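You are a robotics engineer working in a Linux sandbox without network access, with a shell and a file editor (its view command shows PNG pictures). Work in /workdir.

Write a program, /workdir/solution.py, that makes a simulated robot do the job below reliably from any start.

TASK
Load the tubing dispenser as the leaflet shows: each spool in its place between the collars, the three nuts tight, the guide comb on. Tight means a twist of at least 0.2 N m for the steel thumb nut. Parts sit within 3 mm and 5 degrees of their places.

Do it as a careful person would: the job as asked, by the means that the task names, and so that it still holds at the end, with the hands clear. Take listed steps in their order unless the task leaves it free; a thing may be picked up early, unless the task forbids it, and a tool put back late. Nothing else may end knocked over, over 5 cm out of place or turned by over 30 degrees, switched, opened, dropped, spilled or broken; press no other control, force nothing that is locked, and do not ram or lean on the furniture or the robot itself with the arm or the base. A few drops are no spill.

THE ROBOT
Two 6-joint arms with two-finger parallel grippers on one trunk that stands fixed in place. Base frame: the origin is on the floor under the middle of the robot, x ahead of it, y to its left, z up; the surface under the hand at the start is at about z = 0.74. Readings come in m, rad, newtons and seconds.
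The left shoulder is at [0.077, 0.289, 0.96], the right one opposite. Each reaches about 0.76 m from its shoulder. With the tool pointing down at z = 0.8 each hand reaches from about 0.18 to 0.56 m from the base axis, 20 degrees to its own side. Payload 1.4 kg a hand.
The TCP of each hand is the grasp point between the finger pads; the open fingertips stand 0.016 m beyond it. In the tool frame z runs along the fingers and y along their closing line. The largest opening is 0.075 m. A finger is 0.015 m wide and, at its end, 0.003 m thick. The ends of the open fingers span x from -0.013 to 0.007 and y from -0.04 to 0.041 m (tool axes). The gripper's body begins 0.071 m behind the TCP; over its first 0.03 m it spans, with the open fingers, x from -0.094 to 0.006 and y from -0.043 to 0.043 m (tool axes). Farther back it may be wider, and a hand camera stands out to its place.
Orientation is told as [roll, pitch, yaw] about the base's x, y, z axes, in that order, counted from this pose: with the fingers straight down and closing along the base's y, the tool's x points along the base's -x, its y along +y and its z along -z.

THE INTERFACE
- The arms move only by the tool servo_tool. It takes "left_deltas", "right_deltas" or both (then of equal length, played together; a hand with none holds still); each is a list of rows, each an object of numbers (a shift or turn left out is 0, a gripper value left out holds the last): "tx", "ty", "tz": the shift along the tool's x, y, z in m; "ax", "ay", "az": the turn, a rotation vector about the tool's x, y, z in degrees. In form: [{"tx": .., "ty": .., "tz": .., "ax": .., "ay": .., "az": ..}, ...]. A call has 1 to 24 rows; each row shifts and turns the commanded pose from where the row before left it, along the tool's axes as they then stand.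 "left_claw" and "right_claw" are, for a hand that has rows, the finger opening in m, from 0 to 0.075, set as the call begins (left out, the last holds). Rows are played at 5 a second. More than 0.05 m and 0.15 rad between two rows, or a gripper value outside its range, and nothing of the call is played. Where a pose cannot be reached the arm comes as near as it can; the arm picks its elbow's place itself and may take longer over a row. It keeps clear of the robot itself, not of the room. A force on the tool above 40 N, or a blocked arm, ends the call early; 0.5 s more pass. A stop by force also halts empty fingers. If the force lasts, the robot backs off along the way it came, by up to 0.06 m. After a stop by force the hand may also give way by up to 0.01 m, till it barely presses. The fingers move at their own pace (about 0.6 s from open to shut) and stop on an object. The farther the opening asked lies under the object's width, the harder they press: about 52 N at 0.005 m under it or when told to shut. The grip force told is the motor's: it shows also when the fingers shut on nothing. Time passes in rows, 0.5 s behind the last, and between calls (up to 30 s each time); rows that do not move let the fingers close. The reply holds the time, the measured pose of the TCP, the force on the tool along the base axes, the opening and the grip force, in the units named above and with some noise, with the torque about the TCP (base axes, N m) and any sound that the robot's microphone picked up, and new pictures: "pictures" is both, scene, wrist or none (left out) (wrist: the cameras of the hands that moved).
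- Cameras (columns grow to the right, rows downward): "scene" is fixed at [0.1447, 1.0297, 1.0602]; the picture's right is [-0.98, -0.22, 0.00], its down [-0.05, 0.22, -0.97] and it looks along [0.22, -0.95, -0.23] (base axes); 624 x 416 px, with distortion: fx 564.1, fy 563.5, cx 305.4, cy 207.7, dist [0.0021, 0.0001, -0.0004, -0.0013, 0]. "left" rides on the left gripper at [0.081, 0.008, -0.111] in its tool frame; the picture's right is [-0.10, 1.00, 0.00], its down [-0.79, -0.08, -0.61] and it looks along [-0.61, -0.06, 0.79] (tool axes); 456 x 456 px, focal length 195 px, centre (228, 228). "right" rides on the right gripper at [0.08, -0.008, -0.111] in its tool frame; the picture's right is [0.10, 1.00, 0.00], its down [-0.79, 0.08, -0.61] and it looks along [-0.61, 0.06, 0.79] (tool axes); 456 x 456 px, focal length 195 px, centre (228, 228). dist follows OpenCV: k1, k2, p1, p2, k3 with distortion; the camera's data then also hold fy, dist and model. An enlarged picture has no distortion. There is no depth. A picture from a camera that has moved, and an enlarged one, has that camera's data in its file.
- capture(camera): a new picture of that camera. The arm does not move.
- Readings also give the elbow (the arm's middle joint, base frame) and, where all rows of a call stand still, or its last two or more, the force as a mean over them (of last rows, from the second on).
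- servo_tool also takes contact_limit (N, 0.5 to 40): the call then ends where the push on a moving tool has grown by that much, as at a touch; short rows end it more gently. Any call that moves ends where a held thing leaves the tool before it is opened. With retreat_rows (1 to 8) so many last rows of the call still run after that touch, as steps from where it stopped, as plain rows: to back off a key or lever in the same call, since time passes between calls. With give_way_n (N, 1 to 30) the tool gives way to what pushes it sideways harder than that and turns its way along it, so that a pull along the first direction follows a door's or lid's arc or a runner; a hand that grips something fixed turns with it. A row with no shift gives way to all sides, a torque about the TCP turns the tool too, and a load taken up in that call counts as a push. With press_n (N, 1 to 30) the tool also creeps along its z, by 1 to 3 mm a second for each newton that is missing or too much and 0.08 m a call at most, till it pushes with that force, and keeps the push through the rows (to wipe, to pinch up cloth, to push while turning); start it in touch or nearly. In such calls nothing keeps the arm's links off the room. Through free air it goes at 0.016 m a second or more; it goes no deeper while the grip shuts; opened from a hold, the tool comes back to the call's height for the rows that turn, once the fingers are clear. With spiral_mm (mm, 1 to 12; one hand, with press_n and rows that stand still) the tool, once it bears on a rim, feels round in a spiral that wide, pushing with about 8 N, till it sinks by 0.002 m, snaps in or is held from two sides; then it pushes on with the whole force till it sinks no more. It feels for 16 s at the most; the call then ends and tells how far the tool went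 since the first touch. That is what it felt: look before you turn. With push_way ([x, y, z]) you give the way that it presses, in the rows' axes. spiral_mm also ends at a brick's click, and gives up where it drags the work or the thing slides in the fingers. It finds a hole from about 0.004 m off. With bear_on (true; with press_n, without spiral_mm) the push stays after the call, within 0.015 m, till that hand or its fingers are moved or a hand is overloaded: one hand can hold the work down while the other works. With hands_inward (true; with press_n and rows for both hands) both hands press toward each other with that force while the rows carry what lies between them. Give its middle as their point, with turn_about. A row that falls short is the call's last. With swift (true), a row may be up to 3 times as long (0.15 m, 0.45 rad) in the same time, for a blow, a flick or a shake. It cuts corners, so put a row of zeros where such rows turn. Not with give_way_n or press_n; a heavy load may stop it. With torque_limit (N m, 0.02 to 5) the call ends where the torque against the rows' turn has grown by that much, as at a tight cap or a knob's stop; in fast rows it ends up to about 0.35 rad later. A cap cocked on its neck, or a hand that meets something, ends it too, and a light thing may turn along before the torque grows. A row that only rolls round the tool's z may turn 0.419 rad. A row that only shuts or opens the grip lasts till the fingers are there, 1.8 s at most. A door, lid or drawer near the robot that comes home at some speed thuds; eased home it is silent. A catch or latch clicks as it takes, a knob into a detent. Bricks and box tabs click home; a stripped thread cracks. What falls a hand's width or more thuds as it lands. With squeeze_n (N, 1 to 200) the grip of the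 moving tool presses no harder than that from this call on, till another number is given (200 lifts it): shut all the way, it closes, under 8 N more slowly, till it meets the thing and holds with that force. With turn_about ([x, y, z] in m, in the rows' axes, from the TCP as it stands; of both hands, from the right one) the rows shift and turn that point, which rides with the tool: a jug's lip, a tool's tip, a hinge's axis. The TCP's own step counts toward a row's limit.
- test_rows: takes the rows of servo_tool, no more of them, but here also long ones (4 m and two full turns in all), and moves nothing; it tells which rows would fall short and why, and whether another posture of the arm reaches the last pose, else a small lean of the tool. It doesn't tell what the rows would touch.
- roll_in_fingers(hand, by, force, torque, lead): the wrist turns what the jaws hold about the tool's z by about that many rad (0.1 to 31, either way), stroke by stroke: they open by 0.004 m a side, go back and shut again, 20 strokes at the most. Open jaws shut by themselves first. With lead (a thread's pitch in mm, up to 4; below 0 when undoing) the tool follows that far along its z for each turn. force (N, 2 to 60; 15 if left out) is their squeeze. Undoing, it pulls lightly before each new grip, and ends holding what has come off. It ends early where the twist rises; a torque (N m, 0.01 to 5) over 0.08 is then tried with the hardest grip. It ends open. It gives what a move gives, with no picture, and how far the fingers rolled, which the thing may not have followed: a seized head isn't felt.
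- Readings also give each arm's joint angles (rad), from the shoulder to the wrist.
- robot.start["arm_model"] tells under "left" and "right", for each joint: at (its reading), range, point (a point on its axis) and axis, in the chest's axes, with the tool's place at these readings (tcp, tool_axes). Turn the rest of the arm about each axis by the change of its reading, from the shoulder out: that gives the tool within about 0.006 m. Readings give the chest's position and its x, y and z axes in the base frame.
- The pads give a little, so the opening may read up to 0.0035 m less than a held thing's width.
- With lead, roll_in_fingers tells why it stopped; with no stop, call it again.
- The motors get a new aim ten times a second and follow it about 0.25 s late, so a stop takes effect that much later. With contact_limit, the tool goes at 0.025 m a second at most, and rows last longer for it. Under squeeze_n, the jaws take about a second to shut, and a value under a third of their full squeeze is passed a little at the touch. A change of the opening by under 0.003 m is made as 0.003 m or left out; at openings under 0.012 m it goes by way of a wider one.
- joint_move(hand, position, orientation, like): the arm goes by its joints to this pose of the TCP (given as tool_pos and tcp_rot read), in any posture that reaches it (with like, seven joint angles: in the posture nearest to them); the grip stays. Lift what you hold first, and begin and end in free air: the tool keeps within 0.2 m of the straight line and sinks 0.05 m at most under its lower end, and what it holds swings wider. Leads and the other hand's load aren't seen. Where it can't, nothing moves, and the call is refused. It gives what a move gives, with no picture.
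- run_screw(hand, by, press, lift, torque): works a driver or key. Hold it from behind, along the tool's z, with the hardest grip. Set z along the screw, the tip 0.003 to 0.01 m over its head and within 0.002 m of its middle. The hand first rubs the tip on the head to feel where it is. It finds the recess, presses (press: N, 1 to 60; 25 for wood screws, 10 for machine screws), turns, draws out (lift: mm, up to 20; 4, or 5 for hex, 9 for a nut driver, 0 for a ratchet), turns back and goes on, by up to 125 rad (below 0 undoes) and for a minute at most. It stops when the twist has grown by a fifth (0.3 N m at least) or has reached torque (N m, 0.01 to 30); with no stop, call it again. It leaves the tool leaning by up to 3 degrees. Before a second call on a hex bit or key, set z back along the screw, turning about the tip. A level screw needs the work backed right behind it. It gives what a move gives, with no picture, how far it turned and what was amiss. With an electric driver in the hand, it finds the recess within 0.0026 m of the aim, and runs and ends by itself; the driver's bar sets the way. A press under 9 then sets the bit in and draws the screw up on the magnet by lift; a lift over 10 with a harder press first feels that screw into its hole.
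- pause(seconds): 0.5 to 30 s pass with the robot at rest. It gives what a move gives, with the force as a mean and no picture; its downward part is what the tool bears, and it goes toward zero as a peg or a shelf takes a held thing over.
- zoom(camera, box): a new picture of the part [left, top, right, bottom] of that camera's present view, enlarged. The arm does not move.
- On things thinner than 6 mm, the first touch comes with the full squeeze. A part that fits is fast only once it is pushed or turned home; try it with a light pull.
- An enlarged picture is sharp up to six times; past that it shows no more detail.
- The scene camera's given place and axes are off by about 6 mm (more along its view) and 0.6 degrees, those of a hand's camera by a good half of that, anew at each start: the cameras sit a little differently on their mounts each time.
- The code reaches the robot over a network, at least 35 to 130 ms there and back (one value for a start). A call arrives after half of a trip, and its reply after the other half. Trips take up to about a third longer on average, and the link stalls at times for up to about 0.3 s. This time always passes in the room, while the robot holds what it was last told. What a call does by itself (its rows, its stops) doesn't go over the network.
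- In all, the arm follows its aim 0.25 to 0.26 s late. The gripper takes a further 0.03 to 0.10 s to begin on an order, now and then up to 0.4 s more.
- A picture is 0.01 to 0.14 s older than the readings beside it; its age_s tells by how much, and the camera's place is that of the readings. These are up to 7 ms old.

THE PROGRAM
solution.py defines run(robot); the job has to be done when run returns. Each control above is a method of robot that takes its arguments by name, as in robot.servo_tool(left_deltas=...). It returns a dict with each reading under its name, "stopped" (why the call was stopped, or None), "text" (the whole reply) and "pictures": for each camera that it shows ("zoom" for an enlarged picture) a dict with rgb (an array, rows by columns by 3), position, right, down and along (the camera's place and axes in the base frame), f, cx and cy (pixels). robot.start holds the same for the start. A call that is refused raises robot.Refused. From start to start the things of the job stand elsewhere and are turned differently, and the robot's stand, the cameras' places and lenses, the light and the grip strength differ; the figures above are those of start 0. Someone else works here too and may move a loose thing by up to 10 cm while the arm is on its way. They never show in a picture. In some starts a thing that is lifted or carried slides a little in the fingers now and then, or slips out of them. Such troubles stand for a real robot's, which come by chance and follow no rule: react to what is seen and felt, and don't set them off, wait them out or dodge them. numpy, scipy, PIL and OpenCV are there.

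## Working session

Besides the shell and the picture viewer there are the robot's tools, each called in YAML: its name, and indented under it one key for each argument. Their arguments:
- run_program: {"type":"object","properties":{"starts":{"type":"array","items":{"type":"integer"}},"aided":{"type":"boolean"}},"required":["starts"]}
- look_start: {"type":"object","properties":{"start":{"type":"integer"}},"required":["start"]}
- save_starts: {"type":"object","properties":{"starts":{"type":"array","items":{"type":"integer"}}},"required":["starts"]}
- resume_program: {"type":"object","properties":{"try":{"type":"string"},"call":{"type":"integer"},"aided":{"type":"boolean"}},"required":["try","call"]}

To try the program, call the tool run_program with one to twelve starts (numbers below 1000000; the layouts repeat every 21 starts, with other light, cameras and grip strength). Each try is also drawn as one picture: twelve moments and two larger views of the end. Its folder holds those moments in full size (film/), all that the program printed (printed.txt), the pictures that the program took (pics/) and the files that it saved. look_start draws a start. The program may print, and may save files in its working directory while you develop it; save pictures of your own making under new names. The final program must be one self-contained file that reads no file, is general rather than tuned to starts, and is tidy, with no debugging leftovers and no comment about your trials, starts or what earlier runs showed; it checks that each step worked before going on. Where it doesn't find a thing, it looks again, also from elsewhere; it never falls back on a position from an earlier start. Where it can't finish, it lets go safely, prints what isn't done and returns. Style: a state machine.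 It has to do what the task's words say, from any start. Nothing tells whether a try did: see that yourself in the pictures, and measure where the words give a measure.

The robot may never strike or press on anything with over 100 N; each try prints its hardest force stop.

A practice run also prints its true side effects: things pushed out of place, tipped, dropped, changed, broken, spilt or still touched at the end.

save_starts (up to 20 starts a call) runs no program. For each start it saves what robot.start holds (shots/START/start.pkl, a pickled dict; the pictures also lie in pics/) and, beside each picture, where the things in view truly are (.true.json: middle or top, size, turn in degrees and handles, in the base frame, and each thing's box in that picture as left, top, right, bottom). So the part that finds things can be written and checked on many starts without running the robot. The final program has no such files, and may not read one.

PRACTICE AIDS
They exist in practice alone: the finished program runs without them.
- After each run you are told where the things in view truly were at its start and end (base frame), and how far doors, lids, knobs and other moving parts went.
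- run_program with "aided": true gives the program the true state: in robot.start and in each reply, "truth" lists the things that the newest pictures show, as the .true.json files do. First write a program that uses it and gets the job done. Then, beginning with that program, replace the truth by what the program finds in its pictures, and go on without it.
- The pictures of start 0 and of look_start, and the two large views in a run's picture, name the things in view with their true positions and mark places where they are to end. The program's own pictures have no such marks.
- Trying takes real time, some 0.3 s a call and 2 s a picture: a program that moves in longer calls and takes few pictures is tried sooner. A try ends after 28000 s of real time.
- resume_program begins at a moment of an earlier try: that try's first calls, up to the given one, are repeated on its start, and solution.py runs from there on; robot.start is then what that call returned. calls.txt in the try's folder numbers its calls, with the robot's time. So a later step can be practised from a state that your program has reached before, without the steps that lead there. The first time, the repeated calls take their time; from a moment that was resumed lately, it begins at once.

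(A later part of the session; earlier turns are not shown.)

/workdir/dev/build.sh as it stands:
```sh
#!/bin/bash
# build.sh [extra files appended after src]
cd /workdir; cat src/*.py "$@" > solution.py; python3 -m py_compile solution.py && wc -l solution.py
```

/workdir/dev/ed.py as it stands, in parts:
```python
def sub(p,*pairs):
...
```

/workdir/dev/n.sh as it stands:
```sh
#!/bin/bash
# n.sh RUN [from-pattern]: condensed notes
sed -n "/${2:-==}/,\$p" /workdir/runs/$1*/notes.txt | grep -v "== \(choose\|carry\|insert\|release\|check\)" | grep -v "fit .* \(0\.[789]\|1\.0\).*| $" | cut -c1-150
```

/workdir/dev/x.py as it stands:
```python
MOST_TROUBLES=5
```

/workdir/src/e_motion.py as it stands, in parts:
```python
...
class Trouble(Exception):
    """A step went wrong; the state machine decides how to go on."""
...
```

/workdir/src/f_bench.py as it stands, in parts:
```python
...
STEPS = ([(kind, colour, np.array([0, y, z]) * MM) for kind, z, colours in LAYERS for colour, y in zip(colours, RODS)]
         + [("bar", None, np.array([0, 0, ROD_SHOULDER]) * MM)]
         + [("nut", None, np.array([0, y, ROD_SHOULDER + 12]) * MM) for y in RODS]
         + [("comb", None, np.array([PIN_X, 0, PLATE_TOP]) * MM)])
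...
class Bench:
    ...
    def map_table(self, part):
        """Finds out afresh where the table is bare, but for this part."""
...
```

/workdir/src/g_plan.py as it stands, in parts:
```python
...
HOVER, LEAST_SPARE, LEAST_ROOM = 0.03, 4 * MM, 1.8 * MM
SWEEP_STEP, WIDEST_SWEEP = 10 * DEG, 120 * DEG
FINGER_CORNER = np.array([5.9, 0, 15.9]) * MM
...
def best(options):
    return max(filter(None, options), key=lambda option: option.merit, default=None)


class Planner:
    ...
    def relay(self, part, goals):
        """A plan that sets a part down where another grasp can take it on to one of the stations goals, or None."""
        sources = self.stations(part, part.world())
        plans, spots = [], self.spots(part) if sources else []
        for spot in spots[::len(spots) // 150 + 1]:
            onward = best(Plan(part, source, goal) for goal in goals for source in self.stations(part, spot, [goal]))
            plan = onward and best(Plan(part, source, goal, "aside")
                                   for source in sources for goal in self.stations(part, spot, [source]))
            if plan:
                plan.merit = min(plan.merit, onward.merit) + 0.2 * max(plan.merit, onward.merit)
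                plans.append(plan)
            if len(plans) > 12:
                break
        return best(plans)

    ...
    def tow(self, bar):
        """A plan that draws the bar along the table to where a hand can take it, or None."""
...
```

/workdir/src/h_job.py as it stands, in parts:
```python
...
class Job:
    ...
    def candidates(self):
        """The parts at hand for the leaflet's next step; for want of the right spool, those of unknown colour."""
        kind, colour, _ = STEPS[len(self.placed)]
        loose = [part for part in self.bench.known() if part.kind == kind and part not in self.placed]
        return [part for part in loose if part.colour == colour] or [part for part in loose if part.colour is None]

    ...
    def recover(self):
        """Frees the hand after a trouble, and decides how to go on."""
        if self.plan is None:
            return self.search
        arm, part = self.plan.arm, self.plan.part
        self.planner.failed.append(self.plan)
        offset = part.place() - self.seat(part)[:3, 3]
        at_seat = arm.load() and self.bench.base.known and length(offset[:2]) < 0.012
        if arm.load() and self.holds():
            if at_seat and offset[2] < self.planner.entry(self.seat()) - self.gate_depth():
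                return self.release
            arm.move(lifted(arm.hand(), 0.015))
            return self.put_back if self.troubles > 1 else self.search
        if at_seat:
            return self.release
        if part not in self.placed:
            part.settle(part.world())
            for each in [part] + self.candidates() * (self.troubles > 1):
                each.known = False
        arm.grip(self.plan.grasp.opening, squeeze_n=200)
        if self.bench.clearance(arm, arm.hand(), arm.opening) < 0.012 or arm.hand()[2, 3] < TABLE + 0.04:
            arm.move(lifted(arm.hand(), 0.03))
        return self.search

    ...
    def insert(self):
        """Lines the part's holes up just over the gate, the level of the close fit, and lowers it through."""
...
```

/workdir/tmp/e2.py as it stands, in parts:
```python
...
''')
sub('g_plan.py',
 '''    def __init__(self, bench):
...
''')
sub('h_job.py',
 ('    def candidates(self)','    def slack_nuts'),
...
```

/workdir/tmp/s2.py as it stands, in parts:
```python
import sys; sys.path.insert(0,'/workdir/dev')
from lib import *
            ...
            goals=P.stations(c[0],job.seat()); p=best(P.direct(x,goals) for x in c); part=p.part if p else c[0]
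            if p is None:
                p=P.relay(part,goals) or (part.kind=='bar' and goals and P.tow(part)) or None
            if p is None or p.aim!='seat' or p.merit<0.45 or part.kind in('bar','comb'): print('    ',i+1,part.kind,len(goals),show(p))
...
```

```bash
cd /workdir; cat > tmp/e3.py <<'E'
import sys; sys.path.insert(0,'/workdir/dev')
from ed import sub
sub('g_plan.py',
 'plan.merit = min(plan.merit, onward.merit) + 0.2 * max(plan.merit, onward.merit)',
 'plan.merit = min(plan.merit, onward.merit) + 0.2 * max(plan.merit, onward.merit) - RELAY_COST',
 'SWEEP_STEP, WIDEST_SWEEP','FAIR_MERIT, RELAY_COST = 0.35, 0.5\nSWEEP_STEP, WIDEST_SWEEP')
sub('h_job.py',
 ('        if self.plan is None:\n            part = self.candidates()[0]','        if self.plan is None:\n            raise Trouble(f"the {STEPS'),
 '''        if goals and (self.plan is None or self.plan.merit < FAIR_MERIT):
            part = self.plan.part if self.plan else self.candidates()[0]
            self.bench.map_table(part)
            self.plan = best([self.plan, self.planner.relay(part, goals)])
            if self.plan is None and part.kind == "bar":
                self.plan = self.planner.tow(part)
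''')
E
python3 tmp/e3.py
sed -i "s/if p is None:\$/if p is None or p.merit<FAIR_MERIT:/; s/p=P.relay(part,goals) or/p=best([p,P.relay(part,goals)]) or/" tmp/s2.py
(timeout 570 python3 tmp/s2.py 028_start15 028_start10 > tmp/o1.txt 2>&1 &
timeout 570 python3 tmp/s2.py 028_start16 027_start5 027_start11 > tmp/o2.txt 2>&1; wait); cat tmp/o1.txt tmp/o2.txt | cut -c1-200
for d in runs/02[78]_*; do echo $d $(grep "slid" $d/notes.txt | tr -d '[]' | awk '$4>2.0 || $5>5 {printf "%s:%s/%s ", $1,$4,$5}'); done
```

```text
028_start15 base [0.39 0.11] -1 [('bar', [0.26, 0.07], -10), ('comb', [0.19, 0.01], 3)] missing ['spool']
     16 bar 72 seat right tilt 32 along 0 merits 0.85 0.75 short 0
     20 comb 12 aside right tilt -5 along 0 merits 0.61 0.66 short 0
    46 s
028_start10 base [0.44 0.03] 1 [('bar', [0.32, -0.02], 11), ('comb', [0.23, 0.08], -5)] missing ['spool']
     5 spool 21 aside left tilt 10 along 0 merits 0.72 0.90 short 0
     16 bar 77 seat left tilt 24 along 0 merits 0.84 0.71 short 0
     20 comb 8 aside left tilt -5 along 0 merits 0.67 0.74 short 0
    69 s
028_start16 base [0.59 0.03] 0 [('bar', [0.47, 0.03], -5), ('comb', [0.41, 0.05], -1)] missing ['spool', 'spool']
     16 bar 33 seat left tilt 48 along -30 merits 0.34 -1.03 short 0
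     20 comb 8 seat left tilt 40 along 0 merits 0.68 0.72 short 0
    45 s
027_start5 base [0.54 0.01] -1 [('bar', [0.42, 0.04], -13), ('comb', [0.34, -0.01], 7)] missing []
     16 bar 55 seat left tilt 48 along -30 merits 0.28 0.10 short 0
     20 comb 8 seat right tilt 40 along 0 merits 0.66 0.69 short 0
    59 s
027_start11 base [0.54 0.01] -1 [('bar', [0.42, -0.03], 10), ('comb', [0.33, 0.05], 6)] missing []
     16 bar 49 seat right tilt 48 along -58 merits 0.19 -0.10 short 0
     20 comb 8 aside left tilt 25 along 0 merits 0.76 0.99 short 0
    78 s
runs/027_start0
runs/027_start11
runs/027_start14
runs/027_start19
runs/027_start3
runs/027_start5
runs/027_start7
runs/027_start9
runs/028_start0
runs/028_start1 375:1.9/9.2
runs/028_start10
runs/028_start12
runs/028_start15
runs/028_start16
runs/028_start2
runs/028_start3
runs/028_start4
runs/028_start6
runs/028_start7
runs/028_start8
```

```bash
cd /workdir; dev/build.sh dev/rec.py dev/x.py
```

```text
1878 solution.py
```

run_program:
  starts: [0,1,2,3,4,5,7,8,10,15,16,17]
  aided: true

```text
start 0: the program ran to its end; ended at 1615 s after 744 calls; force stops 0; side effects: none; picture: runs/031_start0/film.png
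truly, at the start (base frame, m): brass foot collar middle [0.287, -0.171, 0.75], turned -86.0 degrees; brass foot collar middle [0.291, -0.232, 0.75], turned -86.0 degrees; brass foot collar middle [0.295, -0.294, 0.75], turned -86.0 degrees; black tubing spool middle [0.357, 0.417, 0.762], turned -23.0 degrees; red tubing spool middle [0.265, 0.333, 0.762], turned 177.0 degrees; blue tubing spool middle [0.445, 0.413, 0.762], turned 17.0 degrees; black spacer middle [0.349, -0.166, 0.753], turned -86.0 degrees; black spacer middle [0.353, -0.228, 0.753], turned -86.0 degrees; black spacer middle [0.357, -0.29, 0.753], turned -86.0 degrees; yellow tubing spool middle [0.441, 0.325, 0.762], turned -103.0 degrees; green tubing spool middle [0.269, 0.421, 0.762], turned -63.0 degrees; orange tubing spool middle [0.353, 0.329, 0.762], turned -143.0 degrees; white brake collar middle [0.41, -0.162, 0.75], turned -86.0 degrees; white brake collar middle [0.415, -0.224, 0.75], turned -86.0 degrees; white brake collar middle [0.419, -0.286, 0.75], turned -86.0 degrees; top bar middle [0.276, 0.112, 0.746], turned 95.0 degrees
truly, at the end (base frame, m): brass foot collar middle [0.39, 0.158, 0.758], turned -46.0 degrees; black tubing spool middle [0.39, 0.158, 0.782], turned -69.0 degrees; red tubing spool middle [0.39, 0.07, 0.782], turned 82.0 degrees; blue tubing spool middle [0.39, -0.018, 0.782], turned -44.0 degrees; black spacer middle [0.39, 0.158, 0.809], turned -48.0 degrees; black spacer middle [0.39, 0.07, 0.809], turned -53.0 degrees; black spacer middle [0.39, -0.019, 0.809], turned -47.0 degrees; yellow tubing spool middle [0.39, 0.158, 0.836], turned -130.0 degrees; green tubing spool middle [0.39, 0.07, 0.836], turned -160.0 degrees; orange tubing spool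 middle [0.39, -0.018, 0.836], turned 166.0 degrees; white brake collar middle [0.39, 0.157, 0.86], turned -56.0 degrees; white brake collar middle [0.39, 0.07, 0.86], turned -51.0 degrees; white brake collar middle [0.39, -0.018, 0.86], turned -48.0 degrees; top bar middle [0.39, 0.069, 0.873], turned 90.0 degrees; tube guide comb middle [0.193, 0.09, 0.755], turned 92.0 degrees; steel thumb nut middle [0.39, 0.158, 0.887], turned 6.0 degrees
Step 20: the comb is not where it was.
Step 20: the comb is not where it was.
Step 20: the comb is not where it was.
Step 20: the comb is not under the fingers.
Step 20: the comb is not where it was.
Step 20: the comb is not under the fingers.
Not done. Not in place: comb. Nuts not tight: 0.
placed 19 tight 3 calls 744 real 2162 s

start 1: the program ran to its end; ended at 1424 s after 665 calls; force stops 0; side effects: none; picture: runs/031_start1/film.png
truly, at the start (base frame, m): brass foot collar middle [0.385, -0.141, 0.75], turned -98.0 degrees; brass foot collar middle [0.376, -0.202, 0.75], turned -98.0 degrees; brass foot collar middle [0.367, -0.264, 0.75], turned -98.0 degrees; black tubing spool middle [0.392, 0.416, 0.762], turned 4.0 degrees; red tubing spool middle [0.347, 0.3, 0.762], turned -156.0 degrees; blue tubing spool middle [0.472, 0.451, 0.762], turned 44.0 degrees; black spacer middle [0.446, -0.15, 0.753], turned -98.0 degrees; black spacer middle [0.437, -0.211, 0.753], turned -98.0 degrees; black spacer middle [0.428, -0.273, 0.753], turned -98.0 degrees; yellow tubing spool middle [0.508, 0.371, 0.762], turned -76.0 degrees; green tubing spool middle [0.311, 0.381, 0.762], turned -36.0 degrees; orange tubing spool middle [0.427, 0.335, 0.762], turned -116.0 degrees; white brake collar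 middle [0.508, -0.159, 0.75], turned -98.0 degrees; white brake collar middle [0.499, -0.22, 0.75], turned -98.0 degrees; white brake collar middle [0.49, -0.282, 0.75], turned -98.0 degrees; top bar middle [0.285, 0.059, 0.746], turned -86.0 degrees
truly, at the end (base frame, m): brass foot collar middle [0.438, 0.158, 0.758], turned -65.0 degrees; brass foot collar middle [0.438, 0.07, 0.758], turned -71.0 degrees; black tubing spool middle [0.438, 0.158, 0.782], turned -33.0 degrees; red tubing spool middle [0.438, 0.07, 0.782], turned 172.0 degrees; blue tubing spool middle [0.438, -0.018, 0.782], turned -22.0 degrees; black spacer middle [0.438, 0.158, 0.809], turned -68.0 degrees; black spacer middle [0.439, -0.018, 0.809], turned -75.0 degrees; black spacer middle [0.438, 0.07, 0.809], turned -59.0 degrees; yellow tubing spool middle [0.438, 0.158, 0.836], turned -103.0 degrees; green tubing spool middle [0.439, 0.07, 0.836], turned -95.0 degrees; orange tubing spool middle [0.438, -0.018, 0.836], turned -161.0 degrees; white brake collar middle [0.438, 0.069, 0.86], turned -70.0 degrees; white brake collar middle [0.439, -0.018, 0.86], turned -75.0 degrees; white brake collar middle [0.438, 0.158, 0.86], turned -52.0 degrees; top bar middle [0.438, 0.07, 0.873], turned -90.0 degrees; tube guide comb middle [0.388, 0.07, 0.767], turned 90.0 degrees
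Step 4: the spool is not in the hand as it was.
Step 4: the spool is not in the hand as it was.
The dispenser is loaded.
placed 20 tight 3 calls 665 real 2029 s

start 2: the program ran to its end; ended at 1598 s after 760 calls; force stops 0; side effects: none; picture: runs/031_start2/film.png
truly, at the start (base frame, m): brass foot collar middle [0.401, -0.223, 0.75], turned -101.0 degrees; brass foot collar middle [0.389, -0.284, 0.75], turned -101.0 degrees; brass foot collar middle [0.378, -0.345, 0.75], turned -101.0 degrees; black tubing spool middle [0.528, 0.359, 0.762], turned -16.0 degrees; red tubing spool middle [0.446, 0.266, 0.762], turned -176.0 degrees; blue tubing spool middle [0.616, 0.365, 0.762], turned 24.0 degrees; black spacer middle [0.462, -0.235, 0.753], turned -101.0 degrees; yellow tubing spool middle [0.622, 0.277, 0.762], turned -96.0 degrees; green tubing spool middle [0.44, 0.353, 0.762], turned -56.0 degrees; orange tubing spool middle [0.534, 0.271, 0.762], turned -136.0 degrees; white brake collar middle [0.523, -0.246, 0.75], turned -101.0 degrees; white brake collar middle [0.511, -0.307, 0.75], turned -101.0 degrees; white brake collar middle [0.5, -0.368, 0.75], turned -101.0 degrees; top bar middle [0.676, -0.074, 0.746], turned 89.0 degrees; tube guide comb middle [0.424, 0.042, 0.755], turned -81.0 degrees; steel thumb nut middle [0.584, -0.258, 0.751], turned -101.0 degrees
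truly, at the end (base frame, m): brass foot collar middle [0.536, 0.108, 0.758], turned -66.0 degrees; brass foot collar middle [0.537, 0.02, 0.758], turned -70.0 degrees; brass foot collar middle [0.539, -0.067, 0.758], turned -66.0 degrees; black tubing spool middle [0.537, 0.108, 0.782], turned -46.0 degrees; red tubing spool middle [0.537, 0.02, 0.782], turned 159.0 degrees; blue tubing spool middle [0.538, -0.068, 0.782], turned -42.0 degrees; black spacer middle [0.536, 0.108, 0.809], turned -69.0 degrees; black spacer middle [0.537, 0.02, 0.809], turned -72.0 degrees; black spacer middle [0.538, -0.067, 0.809], turned -65.0 degrees; yellow tubing spool middle [0.537, 0.108, 0.836], turned -117.0 degrees; green tubing spool middle [0.537, 0.02, 0.836], turned -95.0 degrees; orange tubing spool middle [0.538, -0.068, 0.836], turned -170.0 degrees; white brake collar middle [0.539, -0.068, 0.86], turned -86.0 degrees; white brake collar middle [0.536, 0.108, 0.86], turned -59.0 degrees; white brake collar middle [0.537, 0.02, 0.86], turned -58.0 degrees; top bar middle [0.537, 0.02, 0.873], turned 90.0 degrees
Step 1: the brass collar does not go on.
Step 1: the brass collar does not go on.
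Step 8: the spacer is not where it was.
The dispenser is loaded.
placed 20 tight 3 calls 760 real 2183 s

start 3: the program ran to its end; ended at 1375 s after 637 calls; force stops 0; side effects: none; picture: runs/031_start3/film.png
truly, at the start (base frame, m): brass foot collar middle [0.421, -0.114, 0.75], turned -76.0 degrees; brass foot collar middle [0.436, -0.174, 0.75], turned -76.0 degrees; brass foot collar middle [0.451, -0.234, 0.75], turned -76.0 degrees; black tubing spool middle [0.437, 0.495, 0.762], turned -30.0 degrees; red tubing spool middle [0.335, 0.425, 0.762], turned 170.0 degrees; blue tubing spool middle [0.524, 0.48, 0.762], turned 10.0 degrees; black spacer middle [0.482, -0.099, 0.753], turned -76.0 degrees; black spacer middle [0.496, -0.159, 0.753], turned -76.0 degrees; black spacer middle [0.511, -0.22, 0.753], turned -76.0 degrees; yellow tubing spool middle [0.508, 0.393, 0.762], turned -110.0 degrees; green tubing spool middle [0.351, 0.511, 0.762], turned -70.0 degrees; orange tubing spool middle [0.422, 0.409, 0.762], turned -150.0 degrees; white brake collar middle [0.542, -0.084, 0.75], turned -76.0 degrees; white brake collar middle [0.557, -0.145, 0.75], turned -76.0 degrees; white brake collar middle [0.571, -0.205, 0.75], turned -76.0 degrees; top bar middle [0.34, 0.153, 0.746], turned -89.0 degrees
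truly, at the end (base frame, m): brass foot collar middle [0.439, 0.258, 0.758], turned -28.0 degrees; brass foot collar middle [0.439, 0.171, 0.758], turned -35.0 degrees; black tubing spool middle [0.439, 0.259, 0.782], turned -64.0 degrees; red tubing spool middle [0.44, 0.171, 0.782], turned 115.0 degrees; blue tubing spool middle [0.44, 0.083, 0.782], turned -36.0 degrees; black spacer middle [0.439, 0.259, 0.809], turned -38.0 degrees; black spacer middle [0.44, 0.083, 0.809], turned -49.0 degrees; black spacer middle [0.439, 0.171, 0.809], turned -35.0 degrees; yellow tubing spool middle [0.44, 0.258, 0.836], turned -128.0 degrees; green tubing spool middle [0.44, 0.171, 0.836], turned -125.0 degrees; orange tubing spool middle [0.44, 0.083, 0.836], turned 164.0 degrees; white brake collar middle [0.439, 0.258, 0.86], turned -40.0 degrees; white brake collar middle [0.439, 0.083, 0.86], turned -48.0 degrees; white brake collar middle [0.439, 0.171, 0.86], turned -36.0 degrees; top bar middle [0.439, 0.171, 0.873], turned -90.0 degrees; tube guide comb middle [0.389, 0.17, 0.767], turned -90.0 degrees
The dispenser is loaded.
placed 20 tight 3 calls 637 real 1934 s

start 4: the program ran to its end; ended at 1442 s after 674 calls; force stops 0; side effects: none; picture: runs/031_start4/film.png
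truly, at the start (base frame, m): brass foot collar middle [0.359, -0.244, 0.75], turned -90.0 degrees; brass foot collar middle [0.359, -0.306, 0.75], turned -90.0 degrees; brass foot collar middle [0.359, -0.368, 0.75], turned -90.0 degrees; black tubing spool middle [0.409, 0.387, 0.762], turned -27.0 degrees; red tubing spool middle [0.311, 0.311, 0.762], turned 173.0 degrees; blue tubing spool middle [0.497, 0.376, 0.762], turned 13.0 degrees; black spacer middle [0.421, -0.244, 0.753], turned -90.0 degrees; black spacer middle [0.421, -0.306, 0.753], turned -90.0 degrees; black spacer middle [0.421, -0.368, 0.753], turned -90.0 degrees; yellow tubing spool middle [0.486, 0.289, 0.762], turned -107.0 degrees; green tubing spool middle [0.322, 0.398, 0.762], turned -67.0 degrees; orange tubing spool middle [0.398, 0.3, 0.762], turned -147.0 degrees; white brake collar middle [0.483, -0.244, 0.75], turned -90.0 degrees; white brake collar middle [0.483, -0.306, 0.75], turned -90.0 degrees; white brake collar middle [0.483, -0.368, 0.75], turned -90.0 degrees; top bar middle [0.559, -0.027, 0.746], turned -80.0 degrees
truly, at the end (base frame, m): brass foot collar middle [0.44, 0.107, 0.758], turned -53.0 degrees; brass foot collar middle [0.44, 0.02, 0.758], turned -47.0 degrees; brass foot collar middle [0.439, -0.068, 0.758], turned -34.0 degrees; black tubing spool middle [0.44, 0.107, 0.782], turned -68.0 degrees; red tubing spool middle [0.439, 0.019, 0.782], turned 136.0 degrees; blue tubing spool middle [0.439, -0.068, 0.782], turned -44.0 degrees; black spacer middle [0.44, 0.108, 0.809], turned -51.0 degrees; black spacer middle [0.439, 0.02, 0.809], turned -48.0 degrees; black spacer middle [0.439, -0.069, 0.809], turned -43.0 degrees; yellow tubing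 spool middle [0.44, 0.108, 0.836], turned -132.0 degrees; green tubing spool middle [0.439, 0.019, 0.836], turned -122.0 degrees; orange tubing spool middle [0.439, -0.068, 0.836], turned 169.0 degrees; white brake collar middle [0.439, 0.019, 0.86], turned -57.0 degrees; white brake collar middle [0.44, 0.108, 0.86], turned -41.0 degrees; white brake collar middle [0.439, -0.068, 0.86], turned -48.0 degrees; top bar middle [0.439, 0.02, 0.873], turned -91.0 degrees
Step 20: the right arm was stopped in row 23 (right hand): the held thing left the tool; the commanded pose is now the measured one.
The dispenser is loaded.
placed 20 tight 3 calls 674 real 1965 s

start 5: the program ran to its end; ended at 1411 s after 654 calls; force stops 0; side effects: none; picture: runs/031_start5/film.png
truly, at the start (base frame, m): brass foot collar middle [0.416, -0.252, 0.75], turned -80.0 degrees; brass foot collar middle [0.426, -0.313, 0.75], turned -80.0 degrees; brass foot collar middle [0.437, -0.374, 0.75], turned -80.0 degrees; black tubing spool middle [0.529, 0.414, 0.762], turned -10.0 degrees; red tubing spool middle [0.458, 0.312, 0.762], turned -170.0 degrees; blue tubing spool middle [0.616, 0.429, 0.762], turned 30.0 degrees; black spacer middle [0.477, -0.241, 0.753], turned -80.0 degrees; black spacer middle [0.487, -0.302, 0.753], turned -80.0 degrees; black spacer middle [0.498, -0.363, 0.753], turned -80.0 degrees; yellow tubing spool middle [0.631, 0.343, 0.762], turned -90.0 degrees; green tubing spool middle [0.442, 0.398, 0.762], turned -50.0 degrees; orange tubing spool middle [0.545, 0.327, 0.762], turned -130.0 degrees; white brake collar middle [0.538, -0.231, 0.75], turned -80.0 degrees; white brake collar middle [0.548, -0.292, 0.75],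 turned -80.0 degrees; white brake collar middle [0.559, -0.353, 0.75], turned -80.0 degrees; top bar middle [0.42, 0.043, 0.746], turned 78.0 degrees
truly, at the end (base frame, m): brass foot collar middle [0.539, 0.108, 0.758], turned -46.0 degrees; brass foot collar middle [0.539, 0.02, 0.758], turned -43.0 degrees; brass foot collar middle [0.54, -0.068, 0.758], turned -42.0 degrees; black tubing spool middle [0.539, 0.108, 0.782], turned -53.0 degrees; red tubing spool middle [0.539, 0.02, 0.782], turned 159.0 degrees; blue tubing spool middle [0.539, -0.068, 0.782], turned 0.0 degrees; black spacer middle [0.539, 0.108, 0.809], turned -47.0 degrees; black spacer middle [0.54, 0.021, 0.809], turned -45.0 degrees; black spacer middle [0.54, -0.068, 0.809], turned -45.0 degrees; yellow tubing spool middle [0.539, 0.108, 0.836], turned -116.0 degrees; green tubing spool middle [0.539, 0.02, 0.836], turned -93.0 degrees; orange tubing spool middle [0.54, -0.068, 0.836], turned -173.0 degrees; white brake collar middle [0.539, 0.108, 0.86], turned -47.0 degrees; white brake collar middle [0.54, -0.068, 0.86], turned -54.0 degrees; white brake collar middle [0.54, 0.02, 0.86], turned -37.0 degrees; top bar middle [0.539, 0.021, 0.873], turned 90.0 degrees
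Step 7: the right hand does not get to its goal.
The dispenser is loaded.
placed 20 tight 3 calls 654 real 2095 s

start 7: the program ran to its end; ended at 403 s after 279 calls; force stops 0; side effects: none; picture: runs/031_start7/film.png
truly, at the start (base frame, m): brass foot collar middle [0.377, -0.26, 0.75], turned -89.0 degrees; brass foot collar middle [0.379, -0.322, 0.75], turned -89.0 degrees; brass foot collar middle [0.38, -0.383, 0.75], turned -89.0 degrees; black tubing spool middle [0.369, 0.319, 0.762], turned -18.0 degrees; red tubing spool middle [0.284, 0.228, 0.762], turned -178.0 degrees; blue tubing spool middle [0.457, 0.322, 0.762], turned 22.0 degrees; black spacer middle [0.439, -0.258, 0.753], turned -89.0 degrees; black spacer middle [0.441, -0.32, 0.753], turned -89.0 degrees; black spacer middle [0.442, -0.382, 0.753], turned -89.0 degrees; yellow tubing spool middle [0.46, 0.234, 0.762], turned -98.0 degrees; green tubing spool middle [0.281, 0.316, 0.762], turned -58.0 degrees; orange tubing spool middle [0.372, 0.231, 0.762], turned -138.0 degrees; white brake collar middle [0.501, -0.257, 0.75], turned -89.0 degrees; white brake collar middle [0.503, -0.319, 0.75], turned -89.0 degrees; white brake collar middle [0.504, -0.381, 0.75], turned -89.0 degrees; top bar middle [0.274, -0.056, 0.746], turned -99.0 degrees
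truly, at the end (base frame, m): black tubing spool middle [0.39, 0.058, 0.782], turned -64.0 degrees; red tubing spool middle [0.39, -0.03, 0.782], turned -174.0 degrees; blue tubing spool middle [0.39, -0.118, 0.782], turned -32.0 degrees; black spacer middle [0.39, 0.058, 0.809], turned -46.0 degrees; black spacer middle [0.39, -0.03, 0.809], turned -45.0 degrees; black spacer middle [0.442, -0.382, 0.753], turned -89.0 degrees; yellow tubing spool middle [0.46, 0.234, 0.762], turned -98.0 degrees; green tubing spool middle [0.281, 0.316, 0.762], turned -58.0 degrees; orange tubing spool middle [0.372, 0.231, 0.762], turned -138.0 degrees; white brake collar middle [0.501, -0.257, 0.75], turned -89.0 degrees; white brake collar middle [0.503, -0.319, 0.75], turned -89.0 degrees; white brake collar middle [0.504, -0.381, 0.75], turned -89.0 degrees; top bar middle [0.274, -0.056, 0.746], turned -99.0 degrees; tube guide comb middle [0.206, 0.024, 0.755], turned -89.0 degrees; steel thumb nut middle [0.563, -0.255, 0.751], turned -89.0 degrees; steel thumb nut middle [0.565, -0.317, 0.751], turned -89.0 degrees
Step 9: the spacer or its place is out of reach.
Step 9: the spacer or its place is out of reach.
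Step 9: the spacer or its place is out of reach.
Step 9: the spacer or its place is out of reach.
Step 9: the spacer or its place is out of reach.
Step 9: the spacer or its place is out of reach.
Not done. Not in place: spacer, yellow spool, green spool, orange spool, white collar, white collar, white collar, bar, nut, nut, nut, comb. Nuts not tight: 3.
placed 8 tight 0 calls 279 real 522 s

start 8: the program ran to its end; ended at 1532 s after 662 calls; force stops 0; side effects: none; picture: runs/031_start8/film.png
truly, at the start (base frame, m): brass foot collar middle [0.389, -0.282, 0.75], turned -74.0 degrees; brass foot collar middle [0.407, -0.341, 0.75], turned -74.0 degrees; brass foot collar middle [0.424, -0.401, 0.75], turned -74.0 degrees; black tubing spool middle [0.465, 0.411, 0.762], turned -6.0 degrees; red tubing spool middle [0.401, 0.304, 0.762], turned -166.0 degrees; blue tubing spool middle [0.55, 0.432, 0.762], turned 34.0 degrees; black spacer middle [0.449, -0.264, 0.753], turned -74.0 degrees; black spacer middle [0.466, -0.324, 0.753], turned -74.0 degrees; black spacer middle [0.483, -0.384, 0.753], turned -74.0 degrees; yellow tubing spool middle [0.571, 0.347, 0.762], turned -86.0 degrees; green tubing spool middle [0.379, 0.389, 0.762], turned -46.0 degrees; orange tubing spool middle [0.486, 0.325, 0.762], turned -126.0 degrees; white brake collar middle [0.508, -0.247, 0.75], turned -74.0 degrees; white brake collar middle [0.526, -0.307, 0.75], turned -74.0 degrees; white brake collar middle [0.543, -0.366, 0.75], turned -74.0 degrees; top bar middle [0.658, 0.07, 0.746], turned 86.0 degrees
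truly, at the end (base frame, m): brass foot collar middle [0.49, 0.108, 0.758], turned -27.0 degrees; brass foot collar middle [0.491, 0.02, 0.758], turned -29.0 degrees; brass foot collar middle [0.489, -0.068, 0.758], turned -29.0 degrees; black tubing spool middle [0.49, 0.107, 0.782], turned -47.0 degrees; red tubing spool middle [0.49, 0.02, 0.782], turned 174.0 degrees; blue tubing spool middle [0.49, -0.068, 0.782], turned -24.0 degrees; black spacer middle [0.49, 0.108, 0.809], turned -33.0 degrees; black spacer middle [0.49, 0.02, 0.809], turned -33.0 degrees; black spacer middle [0.49, -0.068, 0.809], turned -34.0 degrees; yellow tubing spool middle [0.491, 0.108, 0.836], turned -117.0 degrees; green tubing spool middle [0.491, 0.02, 0.836], turned -97.0 degrees; orange tubing spool middle [0.491, -0.068, 0.836], turned -171.0 degrees; white brake collar middle [0.491, 0.107, 0.86], turned -36.0 degrees; white brake collar middle [0.49, -0.068, 0.86], turned -42.0 degrees; white brake collar middle [0.49, 0.02, 0.86], turned -29.0 degrees; top bar middle [0.49, 0.019, 0.873], turned 90.0 degrees
Step 16: the bar is not where it was drawn to.
The dispenser is loaded.
placed 20 tight 3 calls 662 real 2171 s

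start 10: the program ran to its end; ended at 195 s after 103 calls; force stops 0; side effects: none; picture: runs/031_start10/film.png
truly, at the start (base frame, m): brass foot collar middle [0.465, -0.223, 0.75], turned -111.0 degrees; brass foot collar middle [0.442, -0.28, 0.75], turned -111.0 degrees; brass foot collar middle [0.419, -0.338, 0.75], turned -111.0 degrees; black tubing spool middle [0.366, 0.383, 0.762], turned -20.0 degrees; red tubing spool middle [0.278, 0.295, 0.762], turned -180.0 degrees; blue tubing spool middle [0.454, 0.383, 0.762], turned 20.0 degrees; black spacer middle [0.522, -0.245, 0.753], turned -111.0 degrees; black spacer middle [0.5, -0.303, 0.753], turned -111.0 degrees; black spacer middle [0.477, -0.361, 0.753], turned -111.0 degrees; yellow tubing spool middle [0.454, 0.295, 0.762], turned -100.0 degrees; green tubing spool middle [0.278, 0.383, 0.762], turned -60.0 degrees; orange tubing spool middle [0.366, 0.295, 0.762], turned -140.0 degrees; white brake collar middle [0.58, -0.268, 0.75], turned -111.0 degrees; white brake collar middle [0.557, -0.326, 0.75], turned -111.0 degrees; white brake collar middle [0.535, -0.383, 0.75], turned -111.0 degrees; top bar middle [0.319, -0.029, 0.746], turned 101.0 degrees
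truly, at the end (base frame, m): brass foot collar middle [0.448, -0.142, 0.752], turned -54.0 degrees; brass foot collar middle [0.442, -0.281, 0.75], turned -111.0 degrees; brass foot collar middle [0.419, -0.338, 0.75], turned -111.0 degrees; black tubing spool middle [0.366, 0.383, 0.762], turned -20.0 degrees; red tubing spool middle [0.278, 0.295, 0.762], turned -180.0 degrees; blue tubing spool middle [0.454, 0.383, 0.762], turned 20.0 degrees; black spacer middle [0.522, -0.245, 0.753], turned -111.0 degrees; black spacer middle [0.5, -0.303, 0.753], turned -111.0 degrees; black spacer middle [0.477, -0.361, 0.753], turned -111.0 degrees; yellow tubing spool middle [0.454, 0.295, 0.762], turned -100.0 degrees; green tubing spool middle [0.278, 0.383, 0.762], turned -60.0 degrees; orange tubing spool middle [0.366, 0.295, 0.762], turned -140.0 degrees; white brake collar middle [0.58, -0.268, 0.75], turned -111.0 degrees; white brake collar middle [0.557, -0.326, 0.75], turned -111.0 degrees; white brake collar middle [0.535, -0.383, 0.75], turned -111.0 degrees; top bar middle [0.319, -0.029, 0.746], turned 101.0 degrees
Step 1: the right arm was stopped in row 6 (right hand): the held thing left the tool; the commanded pose is now the measured one.
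Step 1: the brass collar is not where it was.
Step 1: the brass collar is not where it was.
Step 1: the brass collar is not where it was.
Step 1: the brass collar is not where it was.
Step 1: the brass collar is not where it was.
Not done. Not in place: brass collar, brass collar, brass collar, black spool, red spool, blue spool, spacer, spacer, spacer, yellow spool, green spool, orange spool, white collar, white collar, white collar, bar, nut, nut, nut, comb. Nuts not tight: 3.
placed 0 tight 0 calls 103 real 261 s

start 15: the program ran to its end; ended at 1696 s after 782 calls; force stops 0; side effects: none; picture: runs/031_start15/film.png
truly, at the start (base frame, m): brass foot collar middle [0.342, -0.181, 0.75], turned -73.0 degrees; brass foot collar middle [0.36, -0.24, 0.75], turned -73.0 degrees; brass foot collar middle [0.378, -0.299, 0.75], turned -73.0 degrees; black tubing spool middle [0.332, 0.462, 0.762], turned -9.0 degrees; red tubing spool middle [0.262, 0.359, 0.762], turned -169.0 degrees; blue tubing spool middle [0.418, 0.478, 0.762], turned 31.0 degrees; black spacer middle [0.401, -0.163, 0.753], turned -73.0 degrees; black spacer middle [0.419, -0.222, 0.753], turned -73.0 degrees; black spacer middle [0.437, -0.281, 0.753], turned -73.0 degrees; yellow tubing spool middle [0.435, 0.391, 0.762], turned -89.0 degrees; green tubing spool middle [0.245, 0.445, 0.762], turned -49.0 degrees; orange tubing spool middle [0.348, 0.375, 0.762], turned -129.0 degrees; white brake collar middle [0.46, -0.145, 0.75], turned -73.0 degrees; white brake collar middle [0.479, -0.204, 0.75], turned -73.0 degrees; white brake collar middle [0.497, -0.263, 0.75], turned -73.0 degrees; top bar middle [0.263, 0.073, 0.746], turned 82.0 degrees
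truly, at the end (base frame, m): black tubing spool middle [0.39, 0.208, 0.782], turned -55.0 degrees; red tubing spool middle [0.39, 0.12, 0.782], turned 103.0 degrees; blue tubing spool middle [0.39, 0.032, 0.782], turned -34.0 degrees; black spacer middle [0.39, 0.208, 0.809], turned -36.0 degrees; black spacer middle [0.39, 0.12, 0.809], turned -35.0 degrees; black spacer middle [0.39, 0.032, 0.809], turned -28.0 degrees; yellow tubing spool middle [0.39, 0.208, 0.836], turned -118.0 degrees; green tubing spool middle [0.389, 0.12, 0.836], turned -146.0 degrees; orange tubing spool middle [0.39, 0.032, 0.836], turned 178.0 degrees; white brake collar middle [0.39, 0.208, 0.86], turned -41.0 degrees; white brake collar middle [0.39, 0.12, 0.86], turned -48.0 degrees; white brake collar middle [0.39, 0.032, 0.86], turned -32.0 degrees; top bar middle [0.39, 0.12, 0.873], turned 90.0 degrees; tube guide comb middle [0.19, 0.017, 0.755], turned -85.0 degrees; steel thumb nut middle [0.39, 0.208, 0.887], turned 21.0 degrees; steel thumb nut middle [0.39, 0.12, 0.887], turned 33.0 degrees
Step 14: the white collar is not where it was.
Step 20: the left arm was stopped in row 19 (left hand): the held thing left the tool; the commanded pose is now the measured one.
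Step 20: the right arm was stopped in row 22 (right hand): the held thing left the tool; the commanded pose is now the measured one.
Step 20: the comb is not where it was.
Step 20: the comb is not where it was.
Step 20: the comb is not under the fingers.
Step 20: the comb is not where it was.
Step 20: the comb is not under the fingers.
Step 20: the comb is not where it was.
Not done. Not in place: comb. Nuts not tight: 0.
placed 19 tight 3 calls 782 real 2353 s

start 16: the program ran to its end; ended at 1659 s after 820 calls; force stops 0; side effects: none; picture: runs/031_start16/film.png
truly, at the start (base frame, m): brass foot collar middle [0.437, -0.273, 0.75], turned -64.0 degrees; brass foot collar middle [0.464, -0.329, 0.75], turned -64.0 degrees; brass foot collar middle [0.491, -0.384, 0.75], turned -64.0 degrees; black tubing spool middle [0.577, 0.39, 0.762], turned -13.0 degrees; red tubing spool middle [0.5, 0.292, 0.762], turned -173.0 degrees; blue tubing spool middle [0.664, 0.4, 0.762], turned 27.0 degrees; black spacer middle [0.492, -0.246, 0.753], turned -64.0 degrees; black spacer middle [0.52, -0.301, 0.753], turned -64.0 degrees; black spacer middle [0.547, -0.357, 0.753], turned -64.0 degrees; yellow tubing spool middle [0.675, 0.313, 0.762], turned -93.0 degrees; green tubing spool middle [0.49, 0.38, 0.762], turned -53.0 degrees; orange tubing spool middle [0.587, 0.303, 0.762], turned -133.0 degrees; white brake collar middle [0.548, -0.219, 0.75], turned -64.0 degrees; white brake collar middle [0.575, -0.274, 0.75], turned -64.0 degrees; white brake collar middle [0.602, -0.33, 0.75], turned -64.0 degrees; top bar middle [0.47, 0.024, 0.746], turned -96.0 degrees
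truly, at the end (base frame, m): brass foot collar middle [0.59, 0.108, 0.758], turned -28.0 degrees; brass foot collar middle [0.589, 0.02, 0.758], turned -35.0 degrees; brass foot collar middle [0.589, -0.068, 0.758], turned -30.0 degrees; black tubing spool middle [0.59, 0.107, 0.782], turned -43.0 degrees; red tubing spool middle [0.59, 0.02, 0.782], turned 162.0 degrees; blue tubing spool middle [0.59, -0.069, 0.782], turned -38.0 degrees; black spacer middle [0.59, 0.108, 0.809], turned -33.0 degrees; black spacer middle [0.589, 0.019, 0.809], turned -33.0 degrees; black spacer middle [0.59, -0.068, 0.809], turned -34.0 degrees; yellow tubing spool middle [0.59, 0.107, 0.836], turned -115.0 degrees; green tubing spool middle [0.589, 0.02, 0.836], turned -93.0 degrees; orange tubing spool middle [0.59, -0.069, 0.836], turned -170.0 degrees; white brake collar middle [0.59, 0.108, 0.86], turned -33.0 degrees; white brake collar middle [0.589, 0.019, 0.86], turned -38.0 degrees; white brake collar middle [0.589, -0.068, 0.86], turned -37.0 degrees; top bar middle [0.589, 0.02, 0.873], turned -90.0 degrees
Step 14: the white collar is not where it was.
Step 14: the white collar does not go on.
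Step 16: the base is not where it was.
Step 20: the right arm was stopped in row 9 (right hand): the held thing left the tool; the commanded pose is now the measured one.
Step 20: the left hand does not get to its goal.
Step 20: the left hand does not get to its goal.
The dispenser is loaded.
placed 20 tight 3 calls 820 real 2425 s

start 17: the program ran to its end; ended at 1345 s after 628 calls; force stops 0; side effects: none; picture: runs/031_start17/film.png
truly, at the start (base frame, m): brass foot collar middle [0.439, -0.273, 0.75], turned -77.0 degrees; brass foot collar middle [0.453, -0.334, 0.75], turned -77.0 degrees; brass foot collar middle [0.467, -0.394, 0.75], turned -77.0 degrees; black tubing spool middle [0.428, 0.374, 0.762], turned -11.0 degrees; red tubing spool middle [0.354, 0.273, 0.762], turned -171.0 degrees; blue tubing spool middle [0.515, 0.387, 0.762], turned 29.0 degrees; black spacer middle [0.5, -0.26, 0.753], turned -77.0 degrees; black spacer middle [0.514, -0.32, 0.753], turned -77.0 degrees; black spacer middle [0.527, -0.381, 0.753], turned -77.0 degrees; yellow tubing spool middle [0.528, 0.3, 0.762], turned -91.0 degrees; green tubing spool middle [0.341, 0.36, 0.762], turned -51.0 degrees; orange tubing spool middle [0.441, 0.287, 0.762], turned -131.0 degrees; white brake collar middle [0.56, -0.246, 0.75], turned -77.0 degrees; white brake collar middle [0.574, -0.307, 0.75], turned -77.0 degrees; white brake collar middle [0.588, -0.367, 0.75], turned -77.0 degrees; top bar middle [0.36, 0.073, 0.746], turned -96.0 degrees
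truly, at the end (base frame, m): brass foot collar middle [0.49, 0.108, 0.758], turned -37.0 degrees; brass foot collar middle [0.49, 0.019, 0.758], turned -31.0 degrees; black tubing spool middle [0.49, 0.108, 0.782], turned -38.0 degrees; red tubing spool middle [0.49, 0.019, 0.782], turned 161.0 degrees; blue tubing spool middle [0.49, -0.069, 0.782], turned -22.0 degrees; black spacer middle [0.49, 0.108, 0.809], turned -38.0 degrees; black spacer middle [0.491, 0.02, 0.809], turned -37.0 degrees; black spacer middle [0.49, -0.068, 0.809], turned -40.0 degrees; yellow tubing spool middle [0.49, 0.107, 0.836], turned -115.0 degrees; green tubing spool middle [0.49, 0.02, 0.836], turned -96.0 degrees; orange tubing spool middle [0.49, -0.069, 0.836], turned -169.0 degrees; white brake collar middle [0.49, 0.108, 0.86], turned -40.0 degrees; white brake collar middle [0.49, -0.068, 0.86], turned -48.0 degrees; white brake collar middle [0.49, 0.02, 0.86], turned -33.0 degrees; top bar middle [0.489, 0.019, 0.873], turned -90.0 degrees; tube guide comb middle [0.44, 0.02, 0.767], turned -90.0 degrees
The dispenser is loaded.
placed 20 tight 3 calls 628 real 1862 s
```

```bash
cd /workdir; for s in 0 15; do echo "--- $s"; dev/n.sh 031_start$s/ "approach 19" 2>/dev/null | head -48; done 2>&1 | cut -c1-140
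```

```text
--- 0
--- 15
```

```bash
cd /workdir; for s in 4 16; do echo "--- $s"; sed -n '/approach 19/,$p' runs/031_start$s/notes.txt | grep -v "^\[[0-9]*\]    fit base" | head -50; done 2>&1 | cut -c1-140
```

```text
--- 4
[626] == approach 19 comb right tilt 5 merit 0.47 aside [ 34. -16.] lean 0 0.00
[626]    way (0, 1) 0.02
[628]    way (0, 1) 0.02
[630]    fit comb 0.84/290 | 
[632]    fit comb 0.83/283 | 
[633]    land [ 4.  -2.5] high [1.5]
[635]    land [ 2.  -1.3] high [-0.]
[635] == pick 19
[638]    fit comb 0.88/262 | 
[638]    slid 1 [0.5 1.1]
[638] == set_aside 19
[638]    way (0, 7, 1) 0.02
[641]    fit comb 0.91/262 | 
[641]    slid 1 [0.2 0.3]
[645]    fit comb 0.91/290 | 
[645] == choose 19
[645] == approach 19 comb left tilt 40 merit 0.82 seat  lean 0 0.00
[645]    way (0, 18, 1) 0.02
[647]    way (0, 25, 1) 0.02
[649]    fit comb 0.96/245 | 
[651]    fit comb 0.94/231 | space 0.17/6
[652]    land [-2.1 -1.5] high [-2.8]
[654]    land [-1.4 -1. ] high [-2.8]
[654] == pick 19
[657]    fit comb 0.94/223 | 
[657]    slid 1 [0.7 0.4]
[657] == carry 19
[657]    way (0, 13, 28, 1) 0.01
[660] == insert 19
[661]    fit comb 0.85/263 | 
[661]    slid 1 [0.1 0.5]
[662]    land [-0.2 -4.4 -0.9 -4.4] high [-1.4 -3.6]
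[664]    land [-2.2 -0.8 -2.4 -0.7] high [ 0.4 -0.5]
[666]    land [-0.7 -2.1 -0.7 -2.1] high [-0.3 -2. ]
[668]    land [-0.3 -0.2 -1.1 -0.2] high [ 0.5 -0.9]
[669]    sunk -8.37 [-0.7 -0.4 -0.9 -0.3] [-0.1, -0.3, 0.7]
[670]    low 0.00 0.36 [-0.8, 0.5, 1.9]
[670] == release 19
[672] == check 19
[673]    fit comb 0.81/241 | brass 0.40/5
[673] == choose 20
[673] == finish 20
[673]    way (0, 6, 1) 0.02
[674] PRINT The dispenser is loaded.
--- 16
[717] == approach 19 comb left tilt 40 merit 0.82 seat  lean 0 0.00
[717]    way (0, 1) 0.02
[719]    way (0, 1) 0.02
[721]    fit comb 0.83/283 | spool 0.38/94 spool 0.37/257 spool 0.38/114
[723]    fit comb 0.80/281 | 
[724]    land [-6.9 -0.1] high [-2.2]
[726]    land [-5.  -1.6] high [-1.2]
[728]    land [-3.5 -0.6] high [-1.7]
[730]    land [-3.4  1.4] high [-1.7]
[732]    land [-3.8 -0.7] high [-0.1]
[732] == pick 19
[735]    fit comb 0.70/271 | brass 0.40/10 spool 0.39/82 spool 0.39/192 space 0.30/10
[735]    slid 1 [1.  1.1]
[735] == carry 19
[735]    way (0, 1) 0.02
[737] == insert 19
[738]    fit comb 0.72/271 | spool 0.39/49 spool 0.38/90 space 0.12/8 space 0.25/8 spool 0.40/100
[738]    slid 1 [0.3 0.2]
[739]    land [-7.3 -0.3 -7.9 -0.3] high [0.6 0.5]
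[741]    land [-5.6  1.4 -5.3  1.4] high [4.6 5.9]
[743]    land [-5.1  0.6 -5.2  0.6] high [0.4 0.9]
[745]    land [-4.3  0.5 -4.5  0.5] high [3.  3.9]
[747]    land [-5.9  2.2 -5.3  2.2] high [0. 2.]
[749]    land [-3.8  0.5 -3.8  0.5] high [1.2 2.6]
[751]    land [-3.5  0.5 -3.4  0.5] high [1.1 2.6]
[753]    land [-3.3  0.3 -3.2  0.3] high [0.8 2.3]
[754]    sunk 8.44 [-9.1  4.4 -8.8  4.4] [-0.5, -1.1, 0.9]
[755] == insert 19
[756]    fit comb 0.70/271 | spool 0.39/50 space 0.00/9 spool 0.41/101
[756]    slid 1 [0.1 0.5]
[757]    land [-5.2  2.9 -4.9  2.9] high [-1.  -0.4]
[759]    land [-5.3  2.9 -4.9  2.9] high [4.8 6.6]
[761]    land [-3.9  1.9 -3.6  1.9] high [2.5 4.1]
[763]    land [-5.  -1.  -5.8 -1. ] high [0.9 3.2]
[765]    land [-5.  -1.  -5.9 -1. ] high [2.5 4.3]
[767]    land [-6.3 -0.1 -7.7 -0.1] high [3.  5.6]
[769]    land [-4. -1. -5. -1.] high [-1.2  0.6]
[771]    land [-4.8  0.1 -5.6  0.1] high [-2.9 -1. ]
[772] PRINT Step 20: the left hand does not get to its goal.
[772] == recover 19
[773] == search 19
[773] == carry 19
[773]    way (0, 1) 0.02
[775] == insert 19
[776]    fit comb 0.69/271 | spool 0.37/57 spool 0.34/89 space 0.12/8 spool 0.24/95
[776]    slid 1 [0.2 0.1]
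[777]    land [-5.8 -0.4 -6.  -0.4] high [-0.7 -1.1]
[779]    land [-6.7  1.9 -6.8  1.9] high [6.  7.6]
[781]    land [-5.9  0.8 -6.7  0.8] high [4.1 5.5]
[783]    land [-5.1  0.8 -5.2  0.8] high [2.1 4. ]
```

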